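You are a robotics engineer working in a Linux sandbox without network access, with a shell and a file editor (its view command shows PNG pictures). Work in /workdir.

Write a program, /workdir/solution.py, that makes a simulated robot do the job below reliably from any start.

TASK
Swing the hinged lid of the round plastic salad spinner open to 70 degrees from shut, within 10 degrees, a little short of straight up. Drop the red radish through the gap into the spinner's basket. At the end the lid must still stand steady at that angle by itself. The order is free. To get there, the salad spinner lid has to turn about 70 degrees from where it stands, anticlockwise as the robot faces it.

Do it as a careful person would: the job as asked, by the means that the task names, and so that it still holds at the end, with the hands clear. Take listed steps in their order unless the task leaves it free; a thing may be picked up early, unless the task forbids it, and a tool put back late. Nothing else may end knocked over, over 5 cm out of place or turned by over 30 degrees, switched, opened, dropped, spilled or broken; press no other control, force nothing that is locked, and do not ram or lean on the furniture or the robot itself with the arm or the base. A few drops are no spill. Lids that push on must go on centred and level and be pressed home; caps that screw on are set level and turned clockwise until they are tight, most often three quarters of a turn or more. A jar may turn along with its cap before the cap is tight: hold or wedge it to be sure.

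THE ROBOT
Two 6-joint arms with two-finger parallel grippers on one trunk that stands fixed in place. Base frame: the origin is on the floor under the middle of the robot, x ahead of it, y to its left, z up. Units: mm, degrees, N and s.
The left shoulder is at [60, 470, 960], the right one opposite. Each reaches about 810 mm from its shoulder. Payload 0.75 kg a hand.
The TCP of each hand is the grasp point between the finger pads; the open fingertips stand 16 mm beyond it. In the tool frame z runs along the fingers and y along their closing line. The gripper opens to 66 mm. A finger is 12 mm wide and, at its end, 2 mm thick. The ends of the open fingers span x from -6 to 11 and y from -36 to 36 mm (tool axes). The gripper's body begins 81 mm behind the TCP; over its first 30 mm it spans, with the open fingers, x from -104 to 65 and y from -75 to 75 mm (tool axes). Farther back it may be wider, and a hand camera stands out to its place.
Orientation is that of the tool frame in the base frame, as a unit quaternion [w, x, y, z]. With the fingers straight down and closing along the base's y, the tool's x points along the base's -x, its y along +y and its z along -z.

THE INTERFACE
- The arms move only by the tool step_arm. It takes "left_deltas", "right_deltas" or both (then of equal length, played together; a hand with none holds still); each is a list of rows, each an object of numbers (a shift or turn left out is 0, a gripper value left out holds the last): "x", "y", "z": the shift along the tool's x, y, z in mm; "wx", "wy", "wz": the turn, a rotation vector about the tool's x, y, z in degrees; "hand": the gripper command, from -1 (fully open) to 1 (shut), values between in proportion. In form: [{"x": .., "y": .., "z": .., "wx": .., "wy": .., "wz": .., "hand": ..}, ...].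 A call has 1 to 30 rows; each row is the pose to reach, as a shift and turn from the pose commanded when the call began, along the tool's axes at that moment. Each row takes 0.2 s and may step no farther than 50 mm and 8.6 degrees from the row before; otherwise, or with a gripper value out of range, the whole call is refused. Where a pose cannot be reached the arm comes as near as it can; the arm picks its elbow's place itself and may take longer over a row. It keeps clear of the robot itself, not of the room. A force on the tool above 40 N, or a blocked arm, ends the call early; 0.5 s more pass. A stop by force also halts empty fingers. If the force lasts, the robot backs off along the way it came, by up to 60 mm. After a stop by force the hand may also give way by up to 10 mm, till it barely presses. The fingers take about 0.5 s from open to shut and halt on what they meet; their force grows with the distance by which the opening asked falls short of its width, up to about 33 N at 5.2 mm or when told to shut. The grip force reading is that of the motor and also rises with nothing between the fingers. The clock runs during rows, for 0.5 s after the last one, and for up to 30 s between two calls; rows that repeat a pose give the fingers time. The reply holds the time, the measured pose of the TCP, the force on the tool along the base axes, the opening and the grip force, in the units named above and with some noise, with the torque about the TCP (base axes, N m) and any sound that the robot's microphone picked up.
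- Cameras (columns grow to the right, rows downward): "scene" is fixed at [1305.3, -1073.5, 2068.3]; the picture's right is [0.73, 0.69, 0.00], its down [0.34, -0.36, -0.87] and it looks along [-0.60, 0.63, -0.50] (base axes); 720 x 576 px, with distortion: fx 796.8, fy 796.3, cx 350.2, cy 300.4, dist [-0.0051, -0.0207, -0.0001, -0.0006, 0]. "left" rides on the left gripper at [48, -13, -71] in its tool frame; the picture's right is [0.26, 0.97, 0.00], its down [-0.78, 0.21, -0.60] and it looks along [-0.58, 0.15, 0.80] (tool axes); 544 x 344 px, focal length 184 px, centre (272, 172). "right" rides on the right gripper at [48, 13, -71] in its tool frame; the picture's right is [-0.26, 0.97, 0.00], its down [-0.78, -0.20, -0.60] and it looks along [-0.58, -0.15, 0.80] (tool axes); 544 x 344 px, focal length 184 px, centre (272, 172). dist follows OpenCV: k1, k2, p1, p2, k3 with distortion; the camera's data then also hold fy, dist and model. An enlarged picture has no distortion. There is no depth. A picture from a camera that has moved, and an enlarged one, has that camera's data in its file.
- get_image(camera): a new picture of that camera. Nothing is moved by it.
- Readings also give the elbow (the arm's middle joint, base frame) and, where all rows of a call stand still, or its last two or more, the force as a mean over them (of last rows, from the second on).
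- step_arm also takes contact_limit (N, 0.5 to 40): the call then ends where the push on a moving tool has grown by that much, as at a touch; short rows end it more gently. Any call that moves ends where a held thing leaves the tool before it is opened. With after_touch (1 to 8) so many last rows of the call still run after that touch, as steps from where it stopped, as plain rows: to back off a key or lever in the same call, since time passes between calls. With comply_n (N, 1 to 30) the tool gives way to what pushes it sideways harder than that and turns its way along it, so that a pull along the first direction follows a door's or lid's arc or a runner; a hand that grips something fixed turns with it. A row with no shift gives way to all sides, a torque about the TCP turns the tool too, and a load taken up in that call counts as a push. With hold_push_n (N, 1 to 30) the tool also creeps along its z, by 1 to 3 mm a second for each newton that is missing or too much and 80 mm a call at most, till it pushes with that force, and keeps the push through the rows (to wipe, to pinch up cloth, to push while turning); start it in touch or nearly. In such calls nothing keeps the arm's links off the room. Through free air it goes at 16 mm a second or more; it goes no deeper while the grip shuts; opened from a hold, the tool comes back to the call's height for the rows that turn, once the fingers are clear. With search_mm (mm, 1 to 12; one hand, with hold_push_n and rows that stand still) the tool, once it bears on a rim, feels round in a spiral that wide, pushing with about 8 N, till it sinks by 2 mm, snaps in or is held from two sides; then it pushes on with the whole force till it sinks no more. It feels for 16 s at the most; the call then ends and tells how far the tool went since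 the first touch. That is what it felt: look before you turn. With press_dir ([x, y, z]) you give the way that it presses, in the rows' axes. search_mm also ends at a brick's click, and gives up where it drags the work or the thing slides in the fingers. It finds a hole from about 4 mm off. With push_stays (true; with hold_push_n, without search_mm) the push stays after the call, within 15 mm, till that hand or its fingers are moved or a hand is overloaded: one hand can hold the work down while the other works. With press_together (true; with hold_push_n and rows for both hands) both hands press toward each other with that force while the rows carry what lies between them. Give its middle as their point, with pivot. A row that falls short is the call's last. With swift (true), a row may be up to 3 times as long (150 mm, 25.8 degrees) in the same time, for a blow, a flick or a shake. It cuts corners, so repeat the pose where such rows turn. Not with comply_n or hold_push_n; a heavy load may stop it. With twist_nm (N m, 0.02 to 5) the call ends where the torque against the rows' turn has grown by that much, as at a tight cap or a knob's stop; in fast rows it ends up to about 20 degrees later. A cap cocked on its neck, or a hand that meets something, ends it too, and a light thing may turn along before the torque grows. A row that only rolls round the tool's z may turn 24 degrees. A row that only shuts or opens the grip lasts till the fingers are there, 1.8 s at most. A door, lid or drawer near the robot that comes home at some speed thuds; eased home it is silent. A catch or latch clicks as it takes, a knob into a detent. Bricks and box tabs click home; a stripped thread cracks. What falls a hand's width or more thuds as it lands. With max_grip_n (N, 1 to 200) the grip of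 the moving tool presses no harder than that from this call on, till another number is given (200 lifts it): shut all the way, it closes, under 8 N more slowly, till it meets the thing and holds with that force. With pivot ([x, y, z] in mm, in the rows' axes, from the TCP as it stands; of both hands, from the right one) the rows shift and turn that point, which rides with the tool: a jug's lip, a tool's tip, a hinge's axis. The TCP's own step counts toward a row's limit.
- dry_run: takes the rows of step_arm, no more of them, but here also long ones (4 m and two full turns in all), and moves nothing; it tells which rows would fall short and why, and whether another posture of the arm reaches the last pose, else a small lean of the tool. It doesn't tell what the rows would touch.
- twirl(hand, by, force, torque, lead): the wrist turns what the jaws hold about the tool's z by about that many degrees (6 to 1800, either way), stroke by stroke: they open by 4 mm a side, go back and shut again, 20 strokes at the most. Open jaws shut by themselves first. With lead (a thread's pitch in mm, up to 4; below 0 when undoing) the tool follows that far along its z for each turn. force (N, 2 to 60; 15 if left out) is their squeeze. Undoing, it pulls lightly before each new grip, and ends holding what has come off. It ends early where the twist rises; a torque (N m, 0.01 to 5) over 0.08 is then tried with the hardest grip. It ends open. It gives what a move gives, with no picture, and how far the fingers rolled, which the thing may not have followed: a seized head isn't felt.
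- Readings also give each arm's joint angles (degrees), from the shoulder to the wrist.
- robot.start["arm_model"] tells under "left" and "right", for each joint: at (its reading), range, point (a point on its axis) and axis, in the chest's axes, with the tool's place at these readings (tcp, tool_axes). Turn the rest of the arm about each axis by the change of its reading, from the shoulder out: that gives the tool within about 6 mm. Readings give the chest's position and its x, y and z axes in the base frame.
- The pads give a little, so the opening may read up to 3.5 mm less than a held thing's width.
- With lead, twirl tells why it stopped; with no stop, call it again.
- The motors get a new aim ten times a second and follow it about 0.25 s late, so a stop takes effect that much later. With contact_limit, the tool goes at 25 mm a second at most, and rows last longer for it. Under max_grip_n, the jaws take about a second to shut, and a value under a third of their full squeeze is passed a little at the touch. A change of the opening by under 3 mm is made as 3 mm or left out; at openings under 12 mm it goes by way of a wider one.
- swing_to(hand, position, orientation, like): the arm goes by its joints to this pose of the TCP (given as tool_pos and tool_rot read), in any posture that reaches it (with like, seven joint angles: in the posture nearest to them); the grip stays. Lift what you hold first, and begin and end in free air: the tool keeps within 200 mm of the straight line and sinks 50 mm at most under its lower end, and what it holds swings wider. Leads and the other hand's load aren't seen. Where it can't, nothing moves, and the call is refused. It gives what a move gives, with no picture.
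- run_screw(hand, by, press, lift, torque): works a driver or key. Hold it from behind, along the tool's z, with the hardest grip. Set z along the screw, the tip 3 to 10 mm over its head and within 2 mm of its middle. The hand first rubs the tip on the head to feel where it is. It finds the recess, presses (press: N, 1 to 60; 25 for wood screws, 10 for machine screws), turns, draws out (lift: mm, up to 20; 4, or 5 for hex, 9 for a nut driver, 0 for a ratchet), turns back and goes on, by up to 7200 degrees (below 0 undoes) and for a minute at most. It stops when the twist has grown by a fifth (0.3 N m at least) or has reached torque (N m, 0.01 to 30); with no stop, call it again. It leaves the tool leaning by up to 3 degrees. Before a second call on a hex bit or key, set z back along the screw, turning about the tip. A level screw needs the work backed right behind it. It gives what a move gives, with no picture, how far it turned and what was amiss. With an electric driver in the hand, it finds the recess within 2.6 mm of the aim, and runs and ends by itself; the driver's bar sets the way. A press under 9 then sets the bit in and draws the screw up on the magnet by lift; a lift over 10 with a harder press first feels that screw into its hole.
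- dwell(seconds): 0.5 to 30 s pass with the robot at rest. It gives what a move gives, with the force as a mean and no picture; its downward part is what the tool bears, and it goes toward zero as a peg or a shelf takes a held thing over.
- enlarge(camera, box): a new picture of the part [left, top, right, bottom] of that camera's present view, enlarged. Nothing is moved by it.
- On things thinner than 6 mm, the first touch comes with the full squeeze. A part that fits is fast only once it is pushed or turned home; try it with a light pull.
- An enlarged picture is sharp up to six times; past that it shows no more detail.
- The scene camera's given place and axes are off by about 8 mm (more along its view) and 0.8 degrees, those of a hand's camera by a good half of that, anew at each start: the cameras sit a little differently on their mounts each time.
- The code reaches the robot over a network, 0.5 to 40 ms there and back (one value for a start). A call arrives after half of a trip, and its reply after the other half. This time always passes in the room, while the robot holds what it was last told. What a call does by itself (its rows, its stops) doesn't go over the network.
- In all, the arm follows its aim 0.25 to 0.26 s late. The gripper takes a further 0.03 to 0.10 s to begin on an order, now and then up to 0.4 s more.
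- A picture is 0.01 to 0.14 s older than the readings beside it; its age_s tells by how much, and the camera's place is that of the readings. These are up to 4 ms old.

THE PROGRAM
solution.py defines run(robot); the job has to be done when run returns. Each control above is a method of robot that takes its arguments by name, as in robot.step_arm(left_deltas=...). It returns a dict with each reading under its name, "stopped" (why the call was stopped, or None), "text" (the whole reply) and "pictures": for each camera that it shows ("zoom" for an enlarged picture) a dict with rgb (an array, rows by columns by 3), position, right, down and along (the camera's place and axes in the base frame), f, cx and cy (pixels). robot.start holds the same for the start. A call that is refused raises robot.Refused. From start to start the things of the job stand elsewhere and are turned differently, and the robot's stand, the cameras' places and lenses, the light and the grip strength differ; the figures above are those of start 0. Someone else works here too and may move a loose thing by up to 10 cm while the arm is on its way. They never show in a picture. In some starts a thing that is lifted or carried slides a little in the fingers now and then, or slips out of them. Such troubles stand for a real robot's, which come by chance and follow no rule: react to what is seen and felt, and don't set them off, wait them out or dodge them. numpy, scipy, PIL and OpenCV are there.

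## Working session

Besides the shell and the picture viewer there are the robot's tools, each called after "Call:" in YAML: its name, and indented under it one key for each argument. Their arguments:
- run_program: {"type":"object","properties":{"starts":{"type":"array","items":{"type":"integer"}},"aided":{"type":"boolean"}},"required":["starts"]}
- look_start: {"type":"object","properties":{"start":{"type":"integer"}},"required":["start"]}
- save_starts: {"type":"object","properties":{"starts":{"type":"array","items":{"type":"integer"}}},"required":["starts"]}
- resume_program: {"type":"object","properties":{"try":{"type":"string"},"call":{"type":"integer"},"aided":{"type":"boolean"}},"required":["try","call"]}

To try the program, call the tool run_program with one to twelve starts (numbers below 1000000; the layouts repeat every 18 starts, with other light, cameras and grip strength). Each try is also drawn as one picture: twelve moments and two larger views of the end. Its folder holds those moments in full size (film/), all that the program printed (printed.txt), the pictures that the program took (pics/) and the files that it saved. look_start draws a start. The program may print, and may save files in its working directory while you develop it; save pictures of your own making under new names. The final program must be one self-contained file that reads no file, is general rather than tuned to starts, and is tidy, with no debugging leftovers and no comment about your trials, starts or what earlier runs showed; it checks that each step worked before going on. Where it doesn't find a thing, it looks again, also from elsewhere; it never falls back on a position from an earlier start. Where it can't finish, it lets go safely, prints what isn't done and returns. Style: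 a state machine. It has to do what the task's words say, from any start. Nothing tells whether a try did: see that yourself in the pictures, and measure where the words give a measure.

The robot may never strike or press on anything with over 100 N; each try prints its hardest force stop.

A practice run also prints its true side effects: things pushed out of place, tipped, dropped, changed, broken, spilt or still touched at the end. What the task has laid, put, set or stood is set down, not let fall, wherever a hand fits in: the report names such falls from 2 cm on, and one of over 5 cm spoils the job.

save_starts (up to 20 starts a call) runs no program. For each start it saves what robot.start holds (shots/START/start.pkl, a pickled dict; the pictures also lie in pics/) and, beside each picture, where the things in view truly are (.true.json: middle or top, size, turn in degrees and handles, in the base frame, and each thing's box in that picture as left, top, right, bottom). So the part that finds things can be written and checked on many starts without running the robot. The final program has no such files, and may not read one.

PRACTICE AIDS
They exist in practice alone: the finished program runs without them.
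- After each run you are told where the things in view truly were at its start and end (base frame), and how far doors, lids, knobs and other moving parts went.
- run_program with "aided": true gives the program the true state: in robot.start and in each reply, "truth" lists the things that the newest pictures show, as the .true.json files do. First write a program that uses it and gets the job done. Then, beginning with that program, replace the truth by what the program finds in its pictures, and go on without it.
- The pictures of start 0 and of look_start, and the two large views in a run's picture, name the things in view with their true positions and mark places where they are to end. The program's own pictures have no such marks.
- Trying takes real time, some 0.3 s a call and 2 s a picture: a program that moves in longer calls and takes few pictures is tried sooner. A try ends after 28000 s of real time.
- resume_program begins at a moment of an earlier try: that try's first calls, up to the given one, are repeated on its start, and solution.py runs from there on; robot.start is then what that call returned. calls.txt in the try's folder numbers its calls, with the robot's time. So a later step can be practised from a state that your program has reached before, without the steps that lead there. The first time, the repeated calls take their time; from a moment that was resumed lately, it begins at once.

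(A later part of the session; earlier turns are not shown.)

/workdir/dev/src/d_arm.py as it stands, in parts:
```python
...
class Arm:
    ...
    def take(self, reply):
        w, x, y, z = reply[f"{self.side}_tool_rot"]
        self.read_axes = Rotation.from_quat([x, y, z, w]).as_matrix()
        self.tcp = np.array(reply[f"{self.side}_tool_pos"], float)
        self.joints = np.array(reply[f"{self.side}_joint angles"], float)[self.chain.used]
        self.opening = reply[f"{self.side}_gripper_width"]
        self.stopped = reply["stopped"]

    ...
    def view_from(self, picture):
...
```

```bash
cd /workdir/dev && cat src/c_vision.py
```

```text
# ---------------------------------------------------------------- pictures

@dataclass(frozen=True)
class View:
    """A picture and its camera. A hand camera's direction is in doubt by a turn about pivot."""
    rgb: np.ndarray
    position: np.ndarray
    axes: np.ndarray
    focal: np.ndarray
    centre: np.ndarray
    radial: tuple
    pivot: np.ndarray
    blind: tuple = ()

    @classmethod
    def of(cls, picture):
        position = np.array(picture["position"], float)
        return cls(np.asarray(picture["rgb"], np.float32), position,
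                   np.array([picture["right"], picture["down"], picture["along"]], float),
                   np.array([picture["f"], picture.get("fy", picture["f"])], float),
                   np.array([picture["cx"], picture["cy"]], float) - 0.5,
                   tuple(picture.get("dist", (0, 0))[:2]), position)

    def turned(self, rotation):
        return replace(self, position=self.pivot + rotation @ (self.position - self.pivot),
                       axes=self.axes @ rotation.T)

    def depth(self, points):
        return (points - self.position) @ self.axes[2]

    def stretch(self, flat):
        r2 = np.minimum((flat ** 2).sum(-1, keepdims=True), 1.0)
        return 1 + self.radial[0] * r2 + self.radial[1] * r2 ** 2

    def project(self, points):
        q = (points - self.position) @ self.axes.T
        flat = q[..., :2] / np.maximum(q[..., 2:], 5.0)
        return flat * self.stretch(flat) * self.focal + self.centre

    def rays(self, pixels):
        flat = (np.asarray(pixels, float) - self.centre) / self.focal
        flat = flat / self.stretch(flat)
        return unit(flat @ self.axes[:2] + self.axes[2])

    def shows(self, pixels, border=4):
        """Which pixels lie in the picture and are not covered by the hand's own fingers."""
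        ok = ((pixels >= border) & (pixels < np.array(self.rgb.shape[1::-1]) - border)).all(-1)
        for polygon in self.blind:
            ok &= hull_distance(pixels, polygon) > border
        return ok


def hull_of(pixels):
    return cv2.convexHull(pixels.astype(np.float32), returnPoints=False)[:, 0]


def hull_distance(pixels, cloud):
    """How far pixels lie outside the convex hull of a cloud of pixels; negative inside."""
    hull = cloud[hull_of(cloud)]
    edge = np.roll(hull, -1, 0) - hull
    normal = edge[:, ::-1] * [1, -1] / np.maximum(np.linalg.norm(edge, axis=1, keepdims=True), 1e-9)
    return (pixels @ normal.T - (hull * normal).sum(1)).max(-1)


def sample(image, pixels):
    u, v = np.moveaxis(pixels.astype(np.float32), -1, 0)
    return cv2.remap(image, u, v, cv2.INTER_LINEAR, borderMode=cv2.BORDER_REPLICATE)


def greenness(rgb):
    return np.log(rgb + 8.0) @ np.array([-2.0, 3.0, -1.0], np.float32)


def redness(rgb):
    return np.log(rgb + 8.0) @ np.array([1.0, -1.8, 0.8], np.float32)


def green_mask(view):
    rgb = cv2.GaussianBlur(view.rgb, (0, 0), 1.0)
    return ((greenness(rgb) > 0.5) & (rgb[..., 1] > 0.96 * rgb[..., 0])).astype(np.uint8)


def outlines(mask, least_area):
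    found, _ = cv2.findContours(mask, cv2.RETR_EXTERNAL, cv2.CHAIN_APPROX_NONE)
    found = sorted(found, key=cv2.contourArea, reverse=True)
    return [c[:, 0].astype(float) for c in found if cv2.contourArea(c) >= least_area]


# ---------------------------------------------------------------- seeing the spinner

def silhouette(view, spinner):
    """Visible samples of the green outline: corner indices, share between them, pixel, normal."""
    samples, clouds, first = [], [], 0
    for number, part in enumerate(spinner.green_parts()):
        ahead = np.flatnonzero(view.depth(part) > 15)
        if len(ahead) >= 4:
            pixels = view.project(part)
            clouds.append((number, pixels[ahead]))
            hull = ahead[hull_of(pixels[ahead])]
            for a, b in zip(hull, np.roll(hull, -1)):
                edge = pixels[b] - pixels[a]
                length = np.hypot(*edge)
                count = int(np.clip(length / (2.5 if number else 5.0), 1, 12)) if length > 1 else 0
                for t in (np.arange(count) + 0.5) / max(count, 1):
                    samples.append((number, first + a, first + b, t, *(pixels[a] + t * edge),
                                    edge[1] / length, -edge[0] / length))
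        first += len(part)
    samples = np.array(samples).reshape(-1, 8)
    keep = view.shows(samples[:, 4:6])
    for number, cloud in clouds:
        keep &= (samples[:, 0] == number) | (hull_distance(samples[:, 4:6], cloud) > 2)
    samples = samples[keep]
    return samples[:, 1:3].astype(int), samples[:, 3:4], samples[:, 4:6], samples[:, 6:8]


def green_edges(image, pixels, normals, reach):
    """Along each normal, the offset at which green ends, and whether there is such an edge."""
    offsets = np.arange(-reach - 3, reach + 3.1, 0.5)
    colours = sample(image, pixels[:, None] + normals[:, None] * offsets[:, None])
    green = greenness(colours)
    inside, outside = green[:, :-12], green[:, 12:]
    step = np.linalg.norm(colours[:, 7:-5] - colours[:, 5:-7], axis=2)
    strength = np.sqrt(step) * np.clip(inside - outside, 0, 0.6) * (inside > 0.15) * (outside < 0.65)
    return offsets[6:-6][strength.argmax(1)], strength.max(1) > 0.5


def fit_spinner(view, guess, doubt, reaches=(24, 16, 10, 6, 4, 3)):
    """Fit the green outline. doubt is the spread of x, y, z, yaw, lid angle and the camera's turn.

    Returns the spinner, the turn found for the camera and the share of the outline that matches.
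    """
    image = cv2.GaussianBlur(view.rgb, (0, 0), 0.7)
    doubt = np.array([*doubt[:5], *[doubt[5]] * 3], float)

    def unpack(state):
        change = state * doubt
        return (Spinner(guess.foot + change[:3], guess.yaw + change[3], guess.angle + change[4]),
                from_rotvec(change[5:]))

    def misfit(state, ends, share, edges, normals, scale):
        spinner, rotation = unpack(state)
        pixels = view.turned(rotation).project(np.vstack(spinner.green_parts()))
        off = ((pixels[ends[:, 0]] * (1 - share) + pixels[ends[:, 1]] * share - edges) * normals).sum(1)
        return np.r_[np.sign(off) * np.sqrt(np.log1p((off / scale) ** 2)) * 0.7, state]

    state = np.zeros(8)
    for reach in (*reaches, None):
        spinner, rotation = unpack(state)
        ends, share, pixels, normals = silhouette(view.turned(rotation), spinner)
        if len(pixels) < 25:
            return guess, np.eye(3), 0.0
        offsets, found = green_edges(image, pixels, normals, reach or 3)
        if reach is None or found.sum() < 15:
            return spinner, rotation, float(np.mean(found & (np.abs(offsets) <= 1.5)))
        edges = pixels + normals * offsets[:, None]
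        state = least_squares(misfit, state, max_nfev=15, args=(
            ends[found], share[found], edges[found], normals[found], reach / 4)).x


def outline_score(view, mask, spinner, gap):
    """How much greener it is just inside a supposed outline than just outside."""
    _, _, pixels, normals = silhouette(view, spinner)
    if len(pixels) < 25:
        return 0.0
    inside, outside = (sample(mask, (pixels + side * gap * normals)[None])[0] for side in (-1, 1))
    return float(np.sum(inside * (1 - outside)) / (len(pixels) + 20))


def circle_through(points):
    """The circle that most of the plane points lie on: middle, radius and their number."""
    rng = np.random.default_rng(0)
    best = (None, 0.0, 0)
    for _ in range(300):
        trio = points[rng.choice(len(points), 3, replace=False)]
        solution = np.linalg.lstsq(np.c_[2 * trio, np.ones(3)], (trio ** 2).sum(1), rcond=None)[0]
        distances = np.linalg.norm(points - solution[:2], axis=1)
        radius = np.linalg.norm(trio[0] - solution[:2])
        votes = np.sum(np.abs(distances - radius) < 0.04 * radius)
        if votes > best[2] and 0.6 < radius / Spinner.RADIUS < 1.6:
            best = (solution[:2], radius, votes)
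    return best


def find_shut_spinner(view, level, turn_doubt):
    """Look for the level green disc, whose size gives its distance. level is a rough height for it."""
    mask = green_mask(view)
    best = (None, np.eye(3), 0.0)
    for outline in outlines(mask, 600)[:4]:
        rays = view.rays(outline[view.shows(outline)])
        rays = rays[rays[:, 2] < -0.1]
        if len(rays) < 40:
            continue
        middle, radius, votes = circle_through((rays * ((level - view.position[2]) / rays[:, 2:]))[:, :2])
        if votes < 30:
            continue
        lid = view.position + np.r_[middle, level - view.position[2]] * Spinner.RADIUS / radius
        if not (200 < lid[0] < 900 and abs(lid[1]) < 700 and abs(lid[2] - level) < 300):
            continue
        round_fit = fit_spinner(view, Spinner(lid - (Spinner.TOP - 6) * Z), (30, 30, 30, 0.01, 0.01, turn_doubt))
        turned = view.turned(round_fit[1])
        yaws = [replace(round_fit[0], yaw=yaw) for yaw in range(-60, 61, 3)]
        guess = max(yaws, key=lambda s: outline_score(turned, mask.astype(np.float32), s, 2.5))
        spinner, rotation, match = fit_spinner(turned, guess, (15, 15, 15, 5, 0.01, turn_doubt), (6, 4, 3))
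        if match > best[2]:
            best = (spinner, rotation @ round_fit[1], match)
    return best


def find_lid_angle(view, spinner, doubt):
    """Fit a spinner that stands about where it did, whatever its lid's angle is now."""
    mask = green_mask(view).astype(np.float32)
    angles = [replace(spinner, angle=angle) for angle in range(0, 102, 2)]
    angles.sort(key=lambda s: -outline_score(view, mask, s, 7))
    fits = [fit_spinner(view, guess, doubt, (14, 9, 6, 4, 3)) for guess in (spinner, angles[0], angles[3])]
    return max(fits, key=lambda fit: fit[2])


# ---------------------------------------------------------------- seeing the fingers

class Mount:
    """Finds how far a hand camera sits off its stated place, from the edges of the open fingers."""

    EDGE = np.array([[10.9, 57.2, -14.0], [7.5, 33.3, TIP], [-2.5, 33.3, TIP], [-14.3, 36.7, -14.0]])

    def __init__(self):
        self.offset = np.zeros(3)
        self.edges = [self.EDGE[i:i + 2] * [1, side, 1] for side in (-1, 1) for i in range(3)]
        self.evidence = [0.0] * len(self.edges)

    def learn(self, view):
        """Add one more picture, its camera given in the tool frame."""
        smooth = cv2.GaussianBlur(np.log(view.rgb + 20), (0, 0), 1.2)
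        du, dv = cv2.Sobel(smooth, cv2.CV_32F, 1, 0), cv2.Sobel(smooth, cv2.CV_32F, 0, 1)
        for i, ends in enumerate(self.edges):
            u, v = unit(np.diff(view.project(ends), axis=0)[0])
            across, along = (np.linalg.norm(d, axis=2) for d in (du * v - dv * u, du * u + dv * v))
            self.evidence[i] = self.evidence[i] + np.sqrt(np.maximum(across - along, 0))
        offset = np.zeros(3)
        for span, step in ((18.0, 1.2), (1.5, 0.25)):
            trials = offset + np.array(list(itertools.product(np.arange(-span, span + 0.01, step), repeat=3)))
            score = 0
            for (a, b), evidence in zip(self.edges, self.evidence):
                points = np.linspace(a, b, int(np.linalg.norm(b - a) / 1.5))[1:-1]
                pixels = view.project(points - trials[:, None])
                score = score + ndimage.map_coordinates(evidence, pixels.T[::-1], order=1).sum(0)
            offset = trials[np.argmax(score)]
        self.offset = offset
```

```bash
cd /workdir/dev && cat src/d_arm.py e_try1.py
```

```text
# ---------------------------------------------------------------- moving an arm

class Room:
    """What the arms must keep off: counter, spinner, the wall behind and the lamps above."""

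    HEADROOM = 620.0
    DEPTH = 820.0
    LITTER = 25.0   # all but the fingers also keep above small things that lie on the counter

    def __init__(self, spinner):
        self.spinner = spinner
        self.counter = spinner.foot[2]

    def distance(self, points, floor=0.0):
        return np.min([self.spinner.distance(points), points[..., 2] - self.counter - floor,
                       self.counter + self.HEADROOM - points[..., 2], self.DEPTH - points[..., 0]], axis=0)


class Arm:
    """One arm with its hand and camera. Poses are true ones; skew turns read tool axes into them."""

    def __init__(self, robot, side):
        self.robot, self.side = robot, side
        self.chain = Chain(robot.start, side)
        self.body = body_skin(side)
        self.mount = Mount()
        self.skew = np.eye(3)
        self.pictures = 0
        self.take(robot.start)
        self.aim = self.joints - np.mean(self.play(self.joints), axis=0)
        self.view_from(robot.start["pictures"][side])

    def take(self, reply):
        w, x, y, z = reply[f"{self.side}_tool_rot"]
        self.read_axes = Rotation.from_quat([x, y, z, w]).as_matrix()
        self.tcp = np.array(reply[f"{self.side}_tool_pos"], float)
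        self.joints = np.array(reply[f"{self.side}_joint angles"], float)[self.chain.used]
        self.opening = reply[f"{self.side}_gripper_width"]
        self.stopped = reply["stopped"]

    @property
    def axes(self):
        return self.skew @ self.read_axes

    def solve(self, tcp, axes):
        return self.chain.inverse(tcp, self.skew.T @ axes)

    def look(self):
        reply = self.robot.get_image(camera=self.side)
        self.take(reply)
        return self.view_from(reply["pictures"][self.side])

    def view_from(self, picture):
        view = View.of(picture)
        in_tool = replace(view, position=(view.position - self.tcp) @ self.read_axes,
                          axes=view.axes @ self.read_axes)
        if self.opening > FULL_OPENING - 1 and self.pictures < 6:
            self.mount.learn(in_tool)
            self.pictures += 1
        in_tool = replace(in_tool, position=in_tool.position + self.mount.offset)
        fingers = finger_skin(self.opening)
        blind = tuple(in_tool.project(fingers[fingers[:, 1] * side >= 0]) for side in (-1, 1))
        return replace(view, position=self.tcp + self.axes @ in_tool.position,
                       axes=in_tool.axes @ self.axes.T, pivot=self.tcp, blind=blind)

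    def play(self, joints):
        """Reading minus command of each joint after a move up and after a move down its scale."""
        lever = np.linalg.norm((self.chain.forward(joints)[3] - self.chain.shoulder)[:2]) / 500 - 1
        return (np.array([-0.15, 0.0 + 1.2 * lever, -0.5, -0.2, -0.3, -0.1]),
                np.array([0.15, 2.3 + 3.0 * lever, 0.5, 0.2, 0.3, 0.1]))

    def follow(self, path, boldness=0.9, **options):
        """Run through joint sets, one a row, leading each joint by its play. False if stopped."""
        lag, before, aims = self.joints - self.aim, self.joints, []
        for joints in path:
            low, high = self.play(joints)
            low, high = (low + high) / 2 + np.array([[-1], [1]]) * boldness * (high - low) / 2
            wanted = np.where(joints - before > 0.08, np.minimum(lag, low),
                              np.where(joints - before < -0.08, np.maximum(lag, high), lag))
            if len(path) > 3:
                wanted = np.clip(wanted, low - 0.5, high + 0.5)
            lag = lag + np.clip(wanted - lag, -1.3, 1.3)
            aims.append(joints - lag)
            before = np.where(np.abs(joints - before) > 0.08, joints, before)
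        aims.append(path[-1] - wanted)
        for first in range(0, len(aims), 30):
            if not self.send(np.array(aims[first:first + 30]), **options):
                return False
        return True

    def send(self, aims, hand=None, **limits):
        origin, frame = self.chain.forward(self.aim)[:2]
        tcps, axes = self.chain.forward(aims)[:2]
        deltas = np.c_[(tcps - origin) @ frame, to_rotvec(frame.T @ axes)]
        rows = [dict(zip(("x", "y", "z", "wx", "wy", "wz"), map(float, row))) for row in deltas]
        if hand is not None:
            rows[0]["hand"] = hand
        self.take(self.robot.step_arm(**{f"{self.side}_deltas": rows}, **limits))
        low, high = self.play(self.joints)
        if self.stopped:
            self.aim = self.joints - (low + high) / 2
        else:
            self.aim = self.joints - np.clip(self.joints - aims[-1], low - 1.0, high + 1.0)
        return not self.stopped

    def spaced(self, waypoints, step):
        """Joint sets along straight joint moves, at most step mm and 5 degrees of the tool apart."""
        path = []
        for a, b in zip(waypoints, waypoints[1:]):
            tcps, axes = self.chain.forward(np.linspace(a, b, 11))[:2]
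            shift = np.linalg.norm(np.diff(tcps, axis=0), axis=1).max()
            swing = np.linalg.norm(to_rotvec(axes[1:] @ axes[:-1].transpose(0, 2, 1)), axis=1).max()
            count = int(np.ceil(10 * max(shift / step, swing / 5, np.abs(b - a).max() / 70, 0.01)))
            path += list(np.linspace(a, b, count + 1)[1:])
        return path

    def slide(self, poses, step=10.0, boldness=0.9, **options):
        """Move through nearby tool poses. False if the move was stopped."""
        waypoints = [self.solve(*pose) for pose in poses]
        if any(joints is None for joints in waypoints):
            raise Trouble(f"a pose lies out of the {self.side} arm's reach")
        return self.follow(self.spaced([self.joints, *waypoints], step), boldness, **options)

    def settle(self, tcp, axes, tolerance=1.5, **options):
        """Go to a nearby pose and correct until the readings agree with it."""
        for boldness in (0.9, 0.75, 0.6, 0.5, 0.4):
            if not self.slide([(tcp, axes)], 8.0, boldness, **options):
                return False
            if np.linalg.norm(self.tcp - tcp) < tolerance:
                break
        return True

    def clearance(self, joints, room):
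        """Least distance of the hand and forearm from the room, over a stack of joint sets."""
        tcps, axes, elbows, wrists = self.chain.forward(np.atleast_2d(joints))
        to_base = (self.skew @ axes).transpose(0, 2, 1)
        fingers, body = (skin @ to_base + tcps[:, None] for skin in (finger_skin(self.opening), self.body))
        own_base = beyond(np.linalg.norm((body - self.chain.shoulder)[..., :2], axis=-1) - 110,
                          body[..., 2] - self.chain.shoulder[2] - 120)
        return min(room.distance(fingers).min(), room.distance(body, room.LITTER).min(), own_base.min(),
                   room.distance(np.linspace(elbows, wrists, 9)).min() - 40)

    def travel(self, goal, room, margin=30.0, step=28.0):
        """Go to far joint angles by a way that keeps off the room. False if the move was stopped."""
        start = self.joints
        ends = [self.clearance(joints, room) - 3 for joints in (start, goal)]

        def is_clear(waypoints):
            path = np.array(self.spaced(waypoints, 25.0))
            need = np.minimum(margin, np.minimum(ends[0] + 4 * np.arange(len(path)),
                                                 ends[1] + 4 * np.arange(len(path))[::-1]))
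            return all(self.clearance(path[i], room) >= need[i] for i in np.argsort(np.arange(len(path)) % 5))

        rng = np.random.default_rng(0)
        spread = np.array([15, 25, 25, 25, 25, 25])
        routes = [[start, (start + goal) / 2 + spread * rng.normal(size=6), goal] for _ in range(200)]
        routes += [[start, start + spread * rng.normal(size=6), goal + spread * rng.normal(size=6), goal]
                   for _ in range(400)]
        routes = [r for r in routes if all(np.all((j > self.chain.low) & (j < self.chain.high)) for j in r[1:-1])]
        routes.sort(key=lambda r: np.linalg.norm(np.diff(r, axis=0) / spread, axis=1).sum())
        for route in [[start, goal], *routes]:
            if is_clear(route):
                return self.follow(self.spaced(route, step))
        raise Trouble(f"no free way for the {self.side} arm")

    def grip(self, hand, **limits):
        return self.send(np.array([self.aim] * 3), hand=hand, **limits)

def viewpoints(arm, target, room, tilts, distances, headings):
    for distance, tilt, heading in itertools.product(distances, tilts, headings):
        axes = tool_axes(bearing(target - arm.chain.shoulder) + heading, tilt)
        joints = arm.solve(target - axes @ [-30, 0, distance], axes)
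        if joints is not None and arm.clearance(joints, room) > 35:
            yield joints

def plan_hook(arm, spinner):
    shut = replace(spinner, angle=0.0); F = finger_skin(FULL_OPENING); best = None
    for h, t, r in itertools.product(range(-10, 26, 5), range(75, 101, 5), (-120,-105,-90, 60, 75, 90)):
        R = tool_axes(h, t, r); tip = np.array([PAD_X, -np.sign(R[2,1]) * FULL_OPENING / 2, TIP])
        p = np.array([2, -132, 115]) - R @ tip
        P = F @ R.T + p; under = (np.abs(P[:,0]) < 19) & (P[:,1] > -142) & (F[:,1] * tip[1] >= 0); p[2] += 124 - P[under, 2].max()
        qs = [arm.solve(s.on_lid(p), s.lid_axes @ R) for s in [replace(spinner, angle=a) for a in (-3, 35, 76)]]
        if any(q is None or q[2]<32 for q in qs) or np.abs(np.diff(qs, axis=0)).max() > 70: continue
        cf = min(shut.distance(shut.on_bowl(F @ R.T + p - [0,0,d]), tab=False).min() for d in (0, 12)); cb = min(shut.distance(shut.on_bowl(arm.body @ R.T + p - [0,0,d])).min() for d in (0, 12))
        sc = min(cf, cb - 6) - 0.05*abs(t-90)
        if best is None or sc > best[0]: best = (sc, p, R, (h,t,r,cf,cb))
    print('hook', np.round(best[3]))
    return best[1:3]

def run(robot):
    np.set_printoptions(suppress=True, precision=1, linewidth=160)
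    def ang():
        t=robot.get_image(camera='scene')['truth']; t=t if isinstance(t,list) else t['things']
        print('   LID',[(x['now'],x['pivot']) for x in t if x['name']=='salad spinner lid'])
    def say(n,f): print(n,f[0].foot,round(f[0].yaw,1),round(f[0].angle,1),'turn',to_rotvec(f[1]),'match',round(f[2],2),'mount',L.mount.offset)
    L = Arm(robot, 'left')
    f = find_shut_spinner(View.of(robot.start['pictures']['scene']), 1040, 0.3); say('scene',f); sp = f[0]
    L.travel(next(viewpoints(L, sp.on_lid(sp.TOP*Z), Room(sp), (35,45,55), (200,240), (15,0,30))), Room(sp))
    f = fit_spinner(L.look(), sp, (30,30,30,1,.01,4), (40,30,20,12,6,4,3)); say('hand',f); sp=f[0]; L.skew=f[1]@L.skew
    p,R = plan_hook(L, sp)
    def pose(a,off=(0,0,0)):
        s=replace(sp,angle=a); return s.on_lid(p+off), s.lid_axes@R
    L.travel(L.solve(*pose(0,-R[:,2]*75+[0,-5,10])), Room(sp))
    f = fit_spinner(L.look(), sp, (5,5,5,.7,.01,2)); say('pre',f); sp=f[0]; L.skew=f[1]@L.skew
    L.settle(*pose(0,-R[:,2]*40+[0,0,-12]))
    f = fit_spinner(L.look(), sp, (4,4,4,.5,.01,1.5),(10,6,4,3)); say('pre2',f); sp=f[0]; L.skew=f[1]@L.skew
    L.settle(*pose(0,[0,0,-12]),tolerance=2.5); print('in',L.tcp-pose(0,[0,0,-12])[0],L.stopped); L.look()
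    a0=0
    for a in (8,20,35,50,70):
        L.slide([pose(x) for x in np.linspace(a0,a,5)],step=7); print(a,'err',L.tcp-pose(a)[0],L.stopped); ang()
        f = fit_spinner(L.look(), replace(sp,angle=a), (4,4,4,.5,4,1.5),(14,10,6,4,3)); say('  at',f)
        L.slide([pose(a,[0,0,-15])],step=7); robot.dwell(seconds=3); ang(); a0=a
    L.slide([pose(70,-R[:,2]*d+[0,-d/4,-15]) for d in (30,60,90)]); sp=replace(sp,angle=70)
    f=find_lid_angle(L.look(),sp,(4,4,4,.5,10,2)); say('out',f)
    for tg,tl,hd in ((sp.on_lid(sp.TOP*Z),(70,60,80),(55,45,35)),(sp.on_bowl(80*Z),(40,50,60),(30,20,10))):
        L.travel(next(viewpoints(L, tg, Room(sp), tl, (200,240,280), hd)), Room(sp))
        f=find_lid_angle(L.look(),sp,(4,4,4,.5,10,2)); say('view',f)
    S=View.of(robot.start['pictures']['scene']); u=S.project(sp.on_bowl(170*Z)); w=S.focal[0]*230/S.depth(sp.foot)
    robot.enlarge(camera='scene',box=[max(0,u[0]-w),max(0,u[1]-w),min(720,u[0]+w),min(576,u[1]+w)])
    robot.dwell(seconds=20); ang()
```

Call:
run_program:
  starts: [0,16]
  aided: true

```text
start 0: the program crashed; ended at 4 s after 2 calls; force stops 0; side effects: none; picture: runs/008_start0/film.png
truly, at the start (base frame, mm): salad spinner lid middle [530.0, 200.0, 1039.0], turned to -0.0 degrees (shut 0.0, open 100.0); radish middle [343.0, -13.0, 924.0], turned 8.0 degrees; walnut middle [265.0, 450.0, 925.0], turned -90.0 degrees; salad spinner crank middle [579.0, 200.0, 1082.0], turned to 0.0 degrees (shut 0.0, open 360.0); salad spinner middle [530.0, 211.0, 970.0], turned 0.0 degrees; spinner basket middle [530.0, 200.0, 953.0], turned to 0.0 degrees (shut 0.0, open 360.0)
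truly, at the end (base frame, mm): salad spinner lid middle [530.0, 200.0, 1039.0], turned to -0.0 degrees (shut 0.0, open 100.0); radish middle [343.0, -13.0, 924.0], turned 8.0 degrees; salad spinner crank middle [579.0, 200.0, 1082.0], turned to 0.0 degrees (shut 0.0, open 360.0); salad spinner middle [530.0, 211.0, 970.0], turned 0.0 degrees; spinner basket middle [530.0, 200.0, 953.0], turned to 0.0 degrees (shut 0.0, open 360.0); walnut middle [265.0, 450.0, 925.0], turned -90.0 degrees
truly, parts that move: salad spinner lid turns from 0 (shut) to 100 (open) degrees: -0 at the start, -0 to -0 on the way, -0 at the end; salad spinner crank turns from 0 (shut) to 360 (open) degrees: 0 at the start, 0 to 0 on the way, 0 at the end; spinner basket turns from 0 (shut) to 360 (open) degrees: 0 at the start, 0 to 0 on the way, 0 at the end
scene [527.6 200.4 907.1] 0.0 0.0 turn [ 0.1  0.2 -0. ] match 0.98 mount [-7.2 -0.  18.2]
Traceback (most recent call last):
  File "solution.py", line 663, in run
    f = fit_spinner(L.look(), sp, (30,30,30,1,.01,4), (40,30,20,12,6,4,3)); say('hand',f); sp=f[0]; L.skew=f[1]@L.skew
                    ~~~~~~^^
  File "solution.py", line 514, in look
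    self.take(reply)
    ~~~~~~~~~^^^^^^^
  File "solution.py", line 498, in take
    w, x, y, z = reply[f"{self.side}_tool_rot"]
                 ~~~~~^^^^^^^^^^^^^^^^^^^^^^^^^
KeyError: 'left_tool_rot'

start 16: the program crashed; ended at 5 s after 2 calls; force stops 0; side effects: none; picture: runs/008_start16/film.png
truly, at the start (base frame, mm): salad spinner lid middle [530.0, 100.0, 1039.0], turned to -0.0 degrees (shut 0.0, open 100.0); radish middle [461.0, -188.0, 924.0], turned -20.0 degrees; walnut middle [332.0, 350.0, 925.0], turned -90.0 degrees
truly, at the end (base frame, mm): salad spinner lid middle [530.0, 100.0, 1039.0], turned to -0.0 degrees (shut 0.0, open 100.0); radish middle [461.0, -188.0, 924.0], turned -20.0 degrees; salad spinner crank middle [579.0, 100.0, 1082.0], turned to 0.0 degrees (shut 0.0, open 360.0); salad spinner middle [530.0, 111.0, 970.0], turned 0.0 degrees; spinner basket middle [530.0, 100.0, 953.0], turned to 0.0 degrees (shut 0.0, open 360.0); walnut middle [332.0, 350.0, 925.0], turned -90.0 degrees
truly, parts that move: salad spinner lid turns from 0 (shut) to 100 (open) degrees: -0 at the start, -0 to -0 on the way, -0 at the end; salad spinner crank turns from 0 (shut) to 360 (open) degrees: 0 at the start, 0 to 0 on the way, 0 at the end; spinner basket turns from 0 (shut) to 360 (open) degrees: 0 at the start, 0 to 0 on the way, 0 at the end
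scene [532.5  77.8 915.3] 0.6 -0.0 turn [ 0.   0.2 -0.4] match 0.98 mount [-3.6 -2.2  3.6]
Traceback (most recent call last):
  File "solution.py", line 663, in run
    f = fit_spinner(L.look(), sp, (30,30,30,1,.01,4), (40,30,20,12,6,4,3)); say('hand',f); sp=f[0]; L.skew=f[1]@L.skew
                    ~~~~~~^^
  File "solution.py", line 514, in look
    self.take(reply)
    ~~~~~~~~~^^^^^^^
  File "solution.py", line 498, in take
    w, x, y, z = reply[f"{self.side}_tool_rot"]
                 ~~~~~^^^^^^^^^^^^^^^^^^^^^^^^^
KeyError: 'left_tool_rot'
```

```bash
cd /workdir && cat dev/explore4.py dev/armx.py; cat runs/006_start1/printed.txt | head -40
```

```text
import pickle
class Tr:
    def __init__(s,robot,side,log):
        s.r=robot;s.side=side;s.ch=Chain(robot.start,side);s.log=log
        s.cp=np.array(robot.start[side+'_tool_pos']);s.cR=quat2R(robot.start[side+'_tool_rot']); s.q=s.ch.at.copy()
    def go(s,p,R,step=30,hand=None):
        p=np.array(p,float)
        dp=s.cR.T@(p-s.cp); w=np.degrees(Rot.from_matrix(s.cR.T@R).as_rotvec())
        n=int(max(1,np.ceil(np.linalg.norm(dp)/step),np.ceil(np.linalg.norm(w)/6)))
        rows=[];qs=[];q=s.q
        for i in range(1,n+1):
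            f=i/n; rows.append(dict(zip(['x','y','z','wx','wy','wz'],map(float,np.r_[dp,w]*f))))
            if hand is not None: rows[-1]['hand']=hand
            q=s.ch.ik(s.cp+(p-s.cp)*f,s.cR@Rot.from_rotvec(np.radians(w*f)).as_matrix(),q)
            if q is None or q[2]<25 or abs(q[4])<15: return False
            qs.append(q)
        r=s.r.step_arm(**{s.side+'_deltas':rows}); s.cp,s.cR,s.q=p,R,q
        s.log.append(dict(side=s.side,qs=qs,p=p,R=R,r={k:v for k,v in r.items() if k not in('truth','pictures')}))
        if r['stopped']: print(r['stopped'])
        return True
def run(robot):
    T=truth(robot.start); c=np.array(T['salad spinner lid']['centre']); rad=np.array(T['radish']['centre'])
    rng=np.random.default_rng(int(rad[0])); log=[]
    L=Tr(robot,'left',log); Rr=Tr(robot,'right',log)
    def jitter(A,n):
        p0,R0=A.cp,A.cR
        for i in range(n):
            a=rng.choice([3,8,20]); A.go(p0+rng.uniform(-a,a,3),R0@Rot.from_rotvec(np.radians(rng.uniform(-a,a,3)/6)).as_matrix(),step=rng.choice([8,30]))
    L.go([330,300,1230],tool_R(-30,20)); jitter(L,4); robot.get_image(camera='left')
    for p,R in [([c[0]-130,c[1]-30,1200],tool_R(-20,20)),([c[0]-110,c[1]-100,1170],tool_R(-10,35,20)),([c[0]-120,c[1]-150,1130],tool_R(0,55,-30)),([c[0]-130,c[1]-160,1110],tool_R(0,70,30))]:
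        print(L.go(p,R)); jitter(L,8); robot.get_image(camera='left')
    print(L.go([330,0,1150],tool_R(-55,30))); print(L.go([340,-10,1000],tool_R(-55,20))); jitter(L,10); robot.get_image(camera='left')
    L.go([330,0,1200],tool_R(-55,30)); L.go([300,400,1200],tool_R(-10,10))
    for p,R in [([c[0]-150,c[1]-180,1180],tool_R(45,35)),(rad+[-20,-30,140],tool_R(45,20)),(rad+[-10,-15,70],tool_R(45,20))]:
        print(Rr.go(p,R)); jitter(Rr,8); robot.get_image(camera='right')
    robot.enlarge(camera='right',box=[150,0,422,172])
    pickle.dump(dict(log=log,start={k:v for k,v in robot.start.items() if k!='pictures'}),open('log.pkl','wb'))
class Arm:
    def __init__(s,robot,side):
        s.r=robot;s.side=side;s.ch=Chain(robot.start,side);s.last=robot.start
    @property
    def p(s): return np.array(s.last[s.side+'_tool_pos'])
    @property
    def R(s): return quat2R(s.last[s.side+'_tool_rot'])
    def go(s,p,R,hand=None,step=30,say=True,**kw):
        p=np.array(p,float)
        dp=s.R.T@(p-s.p); w=np.degrees(Rot.from_matrix(s.R.T@R).as_rotvec())
        n=int(max(1,np.ceil(np.linalg.norm(dp)/step),np.ceil(np.linalg.norm(w)/6)))
        rows=[]
        for i in range(1,n+1):
            f=i/n; r=dict(zip(['x','y','z','wx','wy','wz'],map(float,np.r_[dp,w]*f)))
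            if hand is not None: r['hand']=hand
            rows.append(r)
        s.last=s.r.step_arm(**{s.side+'_deltas':rows},**kw)
        if say: print('go',s.side[0],p.round(),'err',(s.p-p).round(1),np.degrees(Rot.from_matrix(s.R@R.T).as_rotvec()).round(0),'q',np.round(s.last[s.side+'_joint angles']),'F',s.last[s.side+'_contact_force'],s.last['stopped'] or '',s.last['time_s'])
        return s.last
def truth(r):
    t=r['truth']; t=t if isinstance(t,list) else t['things']
    o={}
    for x in t: o.setdefault(x['name'],x)
    return o
np.set_printoptions(suppress=True)
False
True
True
True
True
True
True
True
True
```

```bash
cd /workdir/dev && python - <<'E'
import re
s=open('src/d_arm.py').read()
s=s.replace('''        reply = self.robot.get_image(camera=self.side)
        self.take(reply)
        return self.view_from(reply["pictures"][self.side])
''','''        return self.view_from(self.robot.get_image(camera=self.side)["pictures"][self.side])
''')
s=s.replace('''        in_tool = replace(view, position=(view.position - self.tcp) @ self.read_axes,
                          axes=view.axes @ self.read_axes)
''','''        in_tool = replace(view, position=(view.position - self.tcp) @ self.read_axes,
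                          axes=view.axes @ self.read_axes)
        print('   cam in tool', in_tool.position.round(1))
''')
open('src/d_arm.py','w').write(s)
E
cat > build.sh <<'E'
#!/bin/sh
cd /workdir/dev && cat src/a_head.py src/b_chain.py src/c_vision.py src/d_arm.py > core.py && cat core.py "$@" > ../solution.py
E
chmod +x build.sh; ./build.sh e_try1.py; cat fingers.py
```

```text
from vis0 import *
import glob
from scipy import ndimage, optimize
np.set_printoptions(suppress=True,precision=2)
CT=Rot.from_matrix(np.array([[0.256,0.967,0],[-0.777,0.205,-0.596],[-0.576,0.153,0.803]])).as_matrix(); CP=np.array([48,-13,-71.])
def pr(P,d):
    q=(P-CP-d)@CT.T; return q[...,:2]/q[...,2:]*183.7+[272,172]
def model(m):
    A=np.array([m[0],m[2],16]);B=np.array([m[1],m[2],16])
    return np.array([A+[m[3],m[4],-30],A,B,B+[m[5],m[6],-30]])
picks={-1:[[(92,118.3),(204.5,114.3)],[(204.5,114.3),(204,137)],[(204,137),(129.5,269)]],1:[[(459,205),(357,153)],[(357,153),(346,169)],[(346,169),(371.5,269)]]}
def res(v):
    out=[]
    for s in (-1,1):
        U=pr(model(v[:7])*[1,s,1],v[7:])
        for k in range(3):
            e=unit(U[k+1]-U[k]); out+=[(np.array(p)-U[k])@[e[1],-e[0]] for p in picks[s][k]]
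    return np.r_[out,(v[0]+v[1]-5)/2,(v[2]-33.3)*3]
r=least_squares(res,[7.5,-2.5,33,9,13,-11,3,0,0,0]); M=model(r.x[:7])
def grads(rgb):
    a=cv2.GaussianBlur(np.log(rgb.astype(np.float32)+20),(0,0),1.2)
    return cv2.Sobel(a,cv2.CV_32F,1,0)/8,cv2.Sobel(a,cv2.CV_32F,0,1)/8
def mount(rgbs,M):
    segs=[(M[k]*[1,s,1],M[k+1]*[1,s,1]) for s in (-1,1) for k in range(3)]
    maps=[];pts=[]
    G=[grads(r) for r in rgbs]
    for a,b in segs:
        e=unit(pr(b,0)-pr(a,0))
        acc=0
        for gx,gy in G:
            n=np.linalg.norm(gx*e[1]-gy*e[0],axis=2); t=np.linalg.norm(gx*e[0]+gy*e[1],axis=2)
            acc=acc+np.sqrt(np.maximum(n-t,0))
        maps.append(acc/len(G)); pts.append(a+(b-a)*np.linspace(.08,.92,int(np.linalg.norm(b-a)/1.5))[:,None])
    def score(D):
        s=0
        for m,P in zip(maps,pts):
            u=pr(P[None],D[:,None]); s=s+ndimage.map_coordinates(m,[u[...,1],u[...,0]],order=1).sum(1)
        return s/sum(map(len,pts))
    g=np.arange(-16,16.1,1); D=np.stack(np.meshgrid(g,g,g),-1).reshape(-1,3); S=score(D); d=D[S.argmax()]
    second=S[np.linalg.norm(D-d,axis=1)>4].max()
    g=np.arange(-1,1.01,.2); D=d+np.stack(np.meshgrid(g,g,g),-1).reshape(-1,3); S=score(D)
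    return D[S.argmax()],S.max(),second
if __name__=='__main__':
    out=[]
    for s in range(36):
        l=mount([load(f'/workdir/shots/{s}/pics/000_left.png')['rgb']],M); r=mount([load(f'/workdir/shots/{s}/pics/000_right.png')['rgb'][:,::-1]],M)
        out+=[l[0],r[0]]
        if s<13: print(s,l[0],np.array(l[1:]),r[0],np.array(r[1:]))
    out=np.array(out); print(out[::2].mean(0),out[1::2].mean(0),out.std(0),np.abs(out-out.mean(0)).max(0))
    for s in (1,5,12):
        for side in ('left','right'):
            ims=[load(f)['rgb'] for f in sorted(glob.glob(f'/workdir/runs/006_start{s}/pics/*{side}.png'))]
            if side=='right': ims=[i[:,::-1] for i in ims]
            print(s,side,mount(ims,M),np.std([mount([i],M)[0] for i in ims],0))
```

Call:
run_program:
  starts: [0,16]
  aided: true

```text
start 0: the program ran to its end; ended at 105 s after 50 calls; force stops 0; side effects: none; picture: runs/009_start0/film.png
truly, at the start (base frame, mm): salad spinner lid middle [530.0, 200.0, 1039.0], turned to -0.0 degrees (shut 0.0, open 100.0); radish middle [343.0, -13.0, 924.0], turned 8.0 degrees; walnut middle [265.0, 450.0, 925.0], turned -90.0 degrees; salad spinner crank middle [579.0, 200.0, 1082.0], turned to 0.0 degrees (shut 0.0, open 360.0); salad spinner middle [530.0, 211.0, 970.0], turned 0.0 degrees; spinner basket middle [530.0, 200.0, 953.0], turned to 0.0 degrees (shut 0.0, open 360.0)
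truly, at the end (base frame, mm): salad spinner lid middle [530.0, 289.0, 1158.0], turned to 71.2 degrees (shut 0.0, open 100.0); radish middle [343.0, -13.0, 924.0], turned 8.0 degrees; spinner basket top [530.0, 200.0, 924.0], turned 0.0 degrees; salad spinner middle [530.0, 212.0, 970.0], turned 0.0 degrees; spinner basket middle [530.0, 200.0, 953.0], turned to -0.0 degrees (shut 0.0, open 360.0); walnut middle [265.0, 450.0, 925.0], turned -90.0 degrees; peninsula outer top drawer middle [479.0, 14.0, 747.0], slid to 0.0 (shut 0.0, open 420.0)
truly, parts that move: salad spinner lid turns from 0 (shut) to 100 (open) degrees: -0 at the start, -0 to 71.2 on the way, 71.2 at the end; salad spinner crank turns from 0 (shut) to 360 (open) degrees: 0 at the start, -56.9 to 0 on the way, -56.9 at the end; spinner basket turns from 0 (shut) to 360 (open) degrees: 0 at the start, 0 to 0 on the way, -0 at the end; peninsula outer top drawer slides from 0 (shut) to 420 (open) mm: 0 at the start, 0 to 0 on the way, 0 at the end; spinner basket turns from 0 (shut) to 360 (open) degrees: -0 at the start, -0 to -0 on the way, -0 at the end; dining lamp switch turns from 0 (shut) to 12 (open) degrees: 12 at the start, 12 to 12 on the way, 12 at the end
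   cam in tool [ 48.2 -12.8 -70.9]
scene [527.6 200.4 907.1] 0.0 0.0 turn [ 0.1  0.2 -0. ] match 0.98 mount [-7.2 -0.  18.2]
   cam in tool [ 48.5 -12.9 -71.5]
hand [530.2 200.7 909.9] 0.1 0.0 turn [ 2.5 -2.2 -1. ] match 0.9 mount [-3.4  2.1  6.2]
hook [  25.   75. -120.   11.   28.]
   cam in tool [ 47.6 -13.  -71.2]
pre [533.2 209.5 906.9] -0.1 0.0 turn [ 0.1 -0.2  0.4] match 0.9 mount [-2.4  2.1  6.7]
   cam in tool [ 47.9 -13.1 -71.5]
pre2 [533.  210.8 904.9] -0.0 0.0 turn [ 0.   0.3 -0.5] match 0.94 mount [-2.7  2.6  7.4]
in [1.  0.3 1.5] None
   cam in tool [ 47.9 -12.6 -71.2]
8 err [-0.8 -1.2 -4.1] None
   LID [(7.6, [530.0, 327.0, 1036.0])]
   cam in tool [ 47.6 -12.9 -71.5]
  at [533.  210.6 904.5] -0.0 7.6 turn [0.2 0.2 0.2] match 0.92 mount [-2.4  2.1  7.9]
   LID [(5.0, [530.0, 327.0, 1036.0])]
20 err [-0.6 -2.3 -0.6] None
   LID [(20.4, [530.0, 327.0, 1036.0])]
   cam in tool [ 48.1 -13.1 -71.1]
  at [532.7 209.7 904.8] -0.1 20.4 turn [0.4 0.3 0.6] match 0.91 mount [-2.4  2.1  7.9]
   LID [(16.6, [530.0, 327.0, 1036.0])]
35 err [-2.1 -3.9 -3.3] None
   LID [(34.7, [530.0, 327.0, 1036.0])]
   cam in tool [ 48.  -12.8 -71.3]
  at [531.9 209.2 904.9] -0.1 34.6 turn [0.6 0.4 0.7] match 0.89 mount [-2.4  2.1  7.9]
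   LID [(31.4, [530.0, 327.0, 1036.0])]
50 err [-1.9 -3.9 -2.6] None
   LID [(50.1, [530.0, 327.0, 1036.0])]
   cam in tool [ 48.  -12.9 -71.7]
  at [531.2 208.9 905.1] -0.1 49.8 turn [0.8 0.6 0.7] match 0.97 mount [-2.4  2.1  7.9]
   LID [(46.8, [530.0, 327.0, 1036.0])]
70 err [-1.6 -1.3 -1.1] None
   LID [(71.2, [530.0, 327.0, 1036.0])]
   cam in tool [ 47.9 -12.7 -71.6]
  at [530.5 208.6 905.5] -0.0 70.6 turn [1.2 1.  0.7] match 0.89 mount [-2.4  2.1  7.9]
   LID [(71.2, [530.0, 327.0, 1036.0])]
   cam in tool [ 48.1 -12.8 -71.1]
out [532.  210.3 904.4] -0.1 70.2 turn [0.8 0.3 1.1] match 0.96 mount [-2.4  2.1  7.9]
   cam in tool [ 47.9 -12.3 -71.4]
view [536.8 210.3 906.4] 0.0 71.0 turn [-0.1  0.1 -0. ] match 0.85 mount [-2.4  2.1  7.9]
   cam in tool [ 48.5 -12.5 -71.4]
view [530.9 208.3 906.6] 0.1 70.4 turn [0.5 0.1 0.2] match 0.83 mount [-2.4  2.1  7.9]
   LID [(71.2, [530.0, 327.0, 1036.0])]

start 16: the program ran to its end; ended at 99 s after 50 calls; force stops 9, the hardest at 40 N; side effects: none; picture: runs/009_start16/film.png
truly, at the start (base frame, mm): salad spinner lid middle [530.0, 100.0, 1039.0], turned to -0.0 degrees (shut 0.0, open 100.0); radish middle [461.0, -188.0, 924.0], turned -20.0 degrees; walnut middle [332.0, 350.0, 925.0], turned -90.0 degrees
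truly, at the end (base frame, mm): salad spinner lid middle [529.0, 100.0, 1039.0], turned to -0.0 degrees (shut 0.0, open 100.0); radish middle [461.0, -188.0, 924.0], turned -20.0 degrees; salad spinner crank middle [563.0, 137.0, 1082.0], turned to -48.0 degrees (shut 0.0, open 360.0); salad spinner middle [529.0, 112.0, 970.0], turned 0.0 degrees; spinner basket middle [529.0, 100.0, 953.0], turned to 17.3 degrees (shut 0.0, open 360.0); walnut middle [332.0, 350.0, 925.0], turned -90.0 degrees; peninsula outer top drawer middle [479.0, -86.0, 747.0], slid to 0.0 (shut 0.0, open 420.0)
truly, parts that move: salad spinner lid turns from 0 (shut) to 100 (open) degrees: -0 at the start, -0 to 13.7 on the way, -0 at the end; salad spinner crank turns from 0 (shut) to 360 (open) degrees: 0 at the start, -48 to 0 on the way, -48 at the end; spinner basket turns from 0 (shut) to 360 (open) degrees: 0 at the start, 0 to 17.3 on the way, 17.3 at the end; peninsula outer top drawer slides from 0 (shut) to 420 (open) mm: 0 at the start, 0 to 0 on the way, 0 at the end; spinner basket turns from 0 (shut) to 360 (open) degrees: -0 at the start, -0 to -0 on the way, -0 at the end; spinner basket turns from 0 (shut) to 360 (open) degrees: 17.3 at the start, 17.3 to 17.3 on the way, 17.3 at the end
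tool [ 48.4 -12.7 -71.2]
pre [523.1  94.4 914.9] 0.2 -0.0 turn [-1.  -1.  -0.7] match 0.95 mount [-3.9 -1.9  4.6]
   cam in tool [ 48.3 -12.7 -71.4]
pre2 [522.8  93.9 915.1] 0.2 -0.0 turn [ 0.1 -0.   0.2] match 0.98 mount [-3.9 -1.9  5.1]
in [ 0.1 -0.   0.8] None
   cam in tool [ 48.1 -13.  -71. ]
8 err [ 1.5 -2.8 -8.4] None
   LID [(6.2, [530.0, 227.0, 1036.0])]
   cam in tool [ 48.6 -12.8 -71.1]
  at [521.4  94.5 914.9] 0.1 6.4 turn [-0.1  0.1  0.3] match 0.81 mount [-4.1 -1.9  5.1]
   LID [(6.2, [530.0, 227.0, 1036.0])]
20 err [  1.1 -13.5 -31.2] stopped in row 7 (left hand): the force on the tool passed its limit at 40 N (the readings are from after the stop); the commanded pose is now the measured one
   LID [(12.6, [530.0, 227.0, 1036.0])]
   cam in tool [ 48.4 -12.9 -71. ]
  at [522.9  93.6 914.6] 0.2 17.9 turn [ 0.1  0.8 -0.3] match 0.21 mount [-4.1 -1.9  5.1]
   LID [(13.2, [530.0, 227.0, 1036.0])]
35 err [  0.8 -46.  -86.4] stopped in row 4 (left hand): the force on the tool passed its limit at 40 N (the readings are from after the stop); the commanded pose is now the measured one
   LID [(12.9, [530.0, 227.0, 1036.0])]
   cam in tool [ 48.4 -12.7 -71.1]
  at [522.8  93.9 915.1] 0.2 35.0 turn [0. 0. 0.] match 0.0 mount [-4.1 -1.9  5.1]
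   LID [(12.7, [530.0, 227.0, 1036.0])]
50 err [   1.3  -92.6 -131.9] stopped in row 3 (left hand): the force on the tool passed its limit at 40 N (the readings are from after the stop); the commanded pose is now the measured one
   LID [(12.7, [530.0, 227.0, 1036.0])]
   cam in tool [ 48.3 -12.7 -71.2]
  at [522.8  93.9 915.1] 0.2 50.0 turn [0. 0. 0.] match 0.02 mount [-4.1 -1.9  5.1]
   LID [(12.6, [530.0, 227.0, 1036.0])]
70 err [   2.3 -169.3 -168.4] stopped in row 4 (left hand): the force on the tool passed its limit at 40 N (the readings are from after the stop); the commanded pose is now the measured one
   LID [(12.9, [530.0, 227.0, 1036.0])]
   cam in tool [ 48.8 -12.6 -71.1]
  at [522.2  96.7 921.3] 0.2 70.7 turn [-3.9  0.4 -0.6] match 0.03 mount [-4.1 -1.9  5.1]
   LID [(13.6, [530.0, 227.0, 1036.0])]
   cam in tool [ 48.2 -12.5 -71.3]
out [524.3  94.7 914.4] 0.2 -0.1 turn [-0.3  0.8 -0.4] match 0.99 mount [-4.1 -1.9  5.1]
   cam in tool [ 47.9 -13.  -71.2]
view [523.1  93.6 916. ] 0.2 -0.2 turn [-0.1  0.3  1.1] match 0.97 mount [-4.1 -1.9  5.1]
   cam in tool [ 47.8 -12.9 -71.1]
view [530.7  93.7 914.9] 0.1 0.3 turn [0.5 0.7 1. ] match 0.95 mount [-4.1 -1.9  5.1]
   LID [(-0.0, [530.0, 227.0, 1036.0])]
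```

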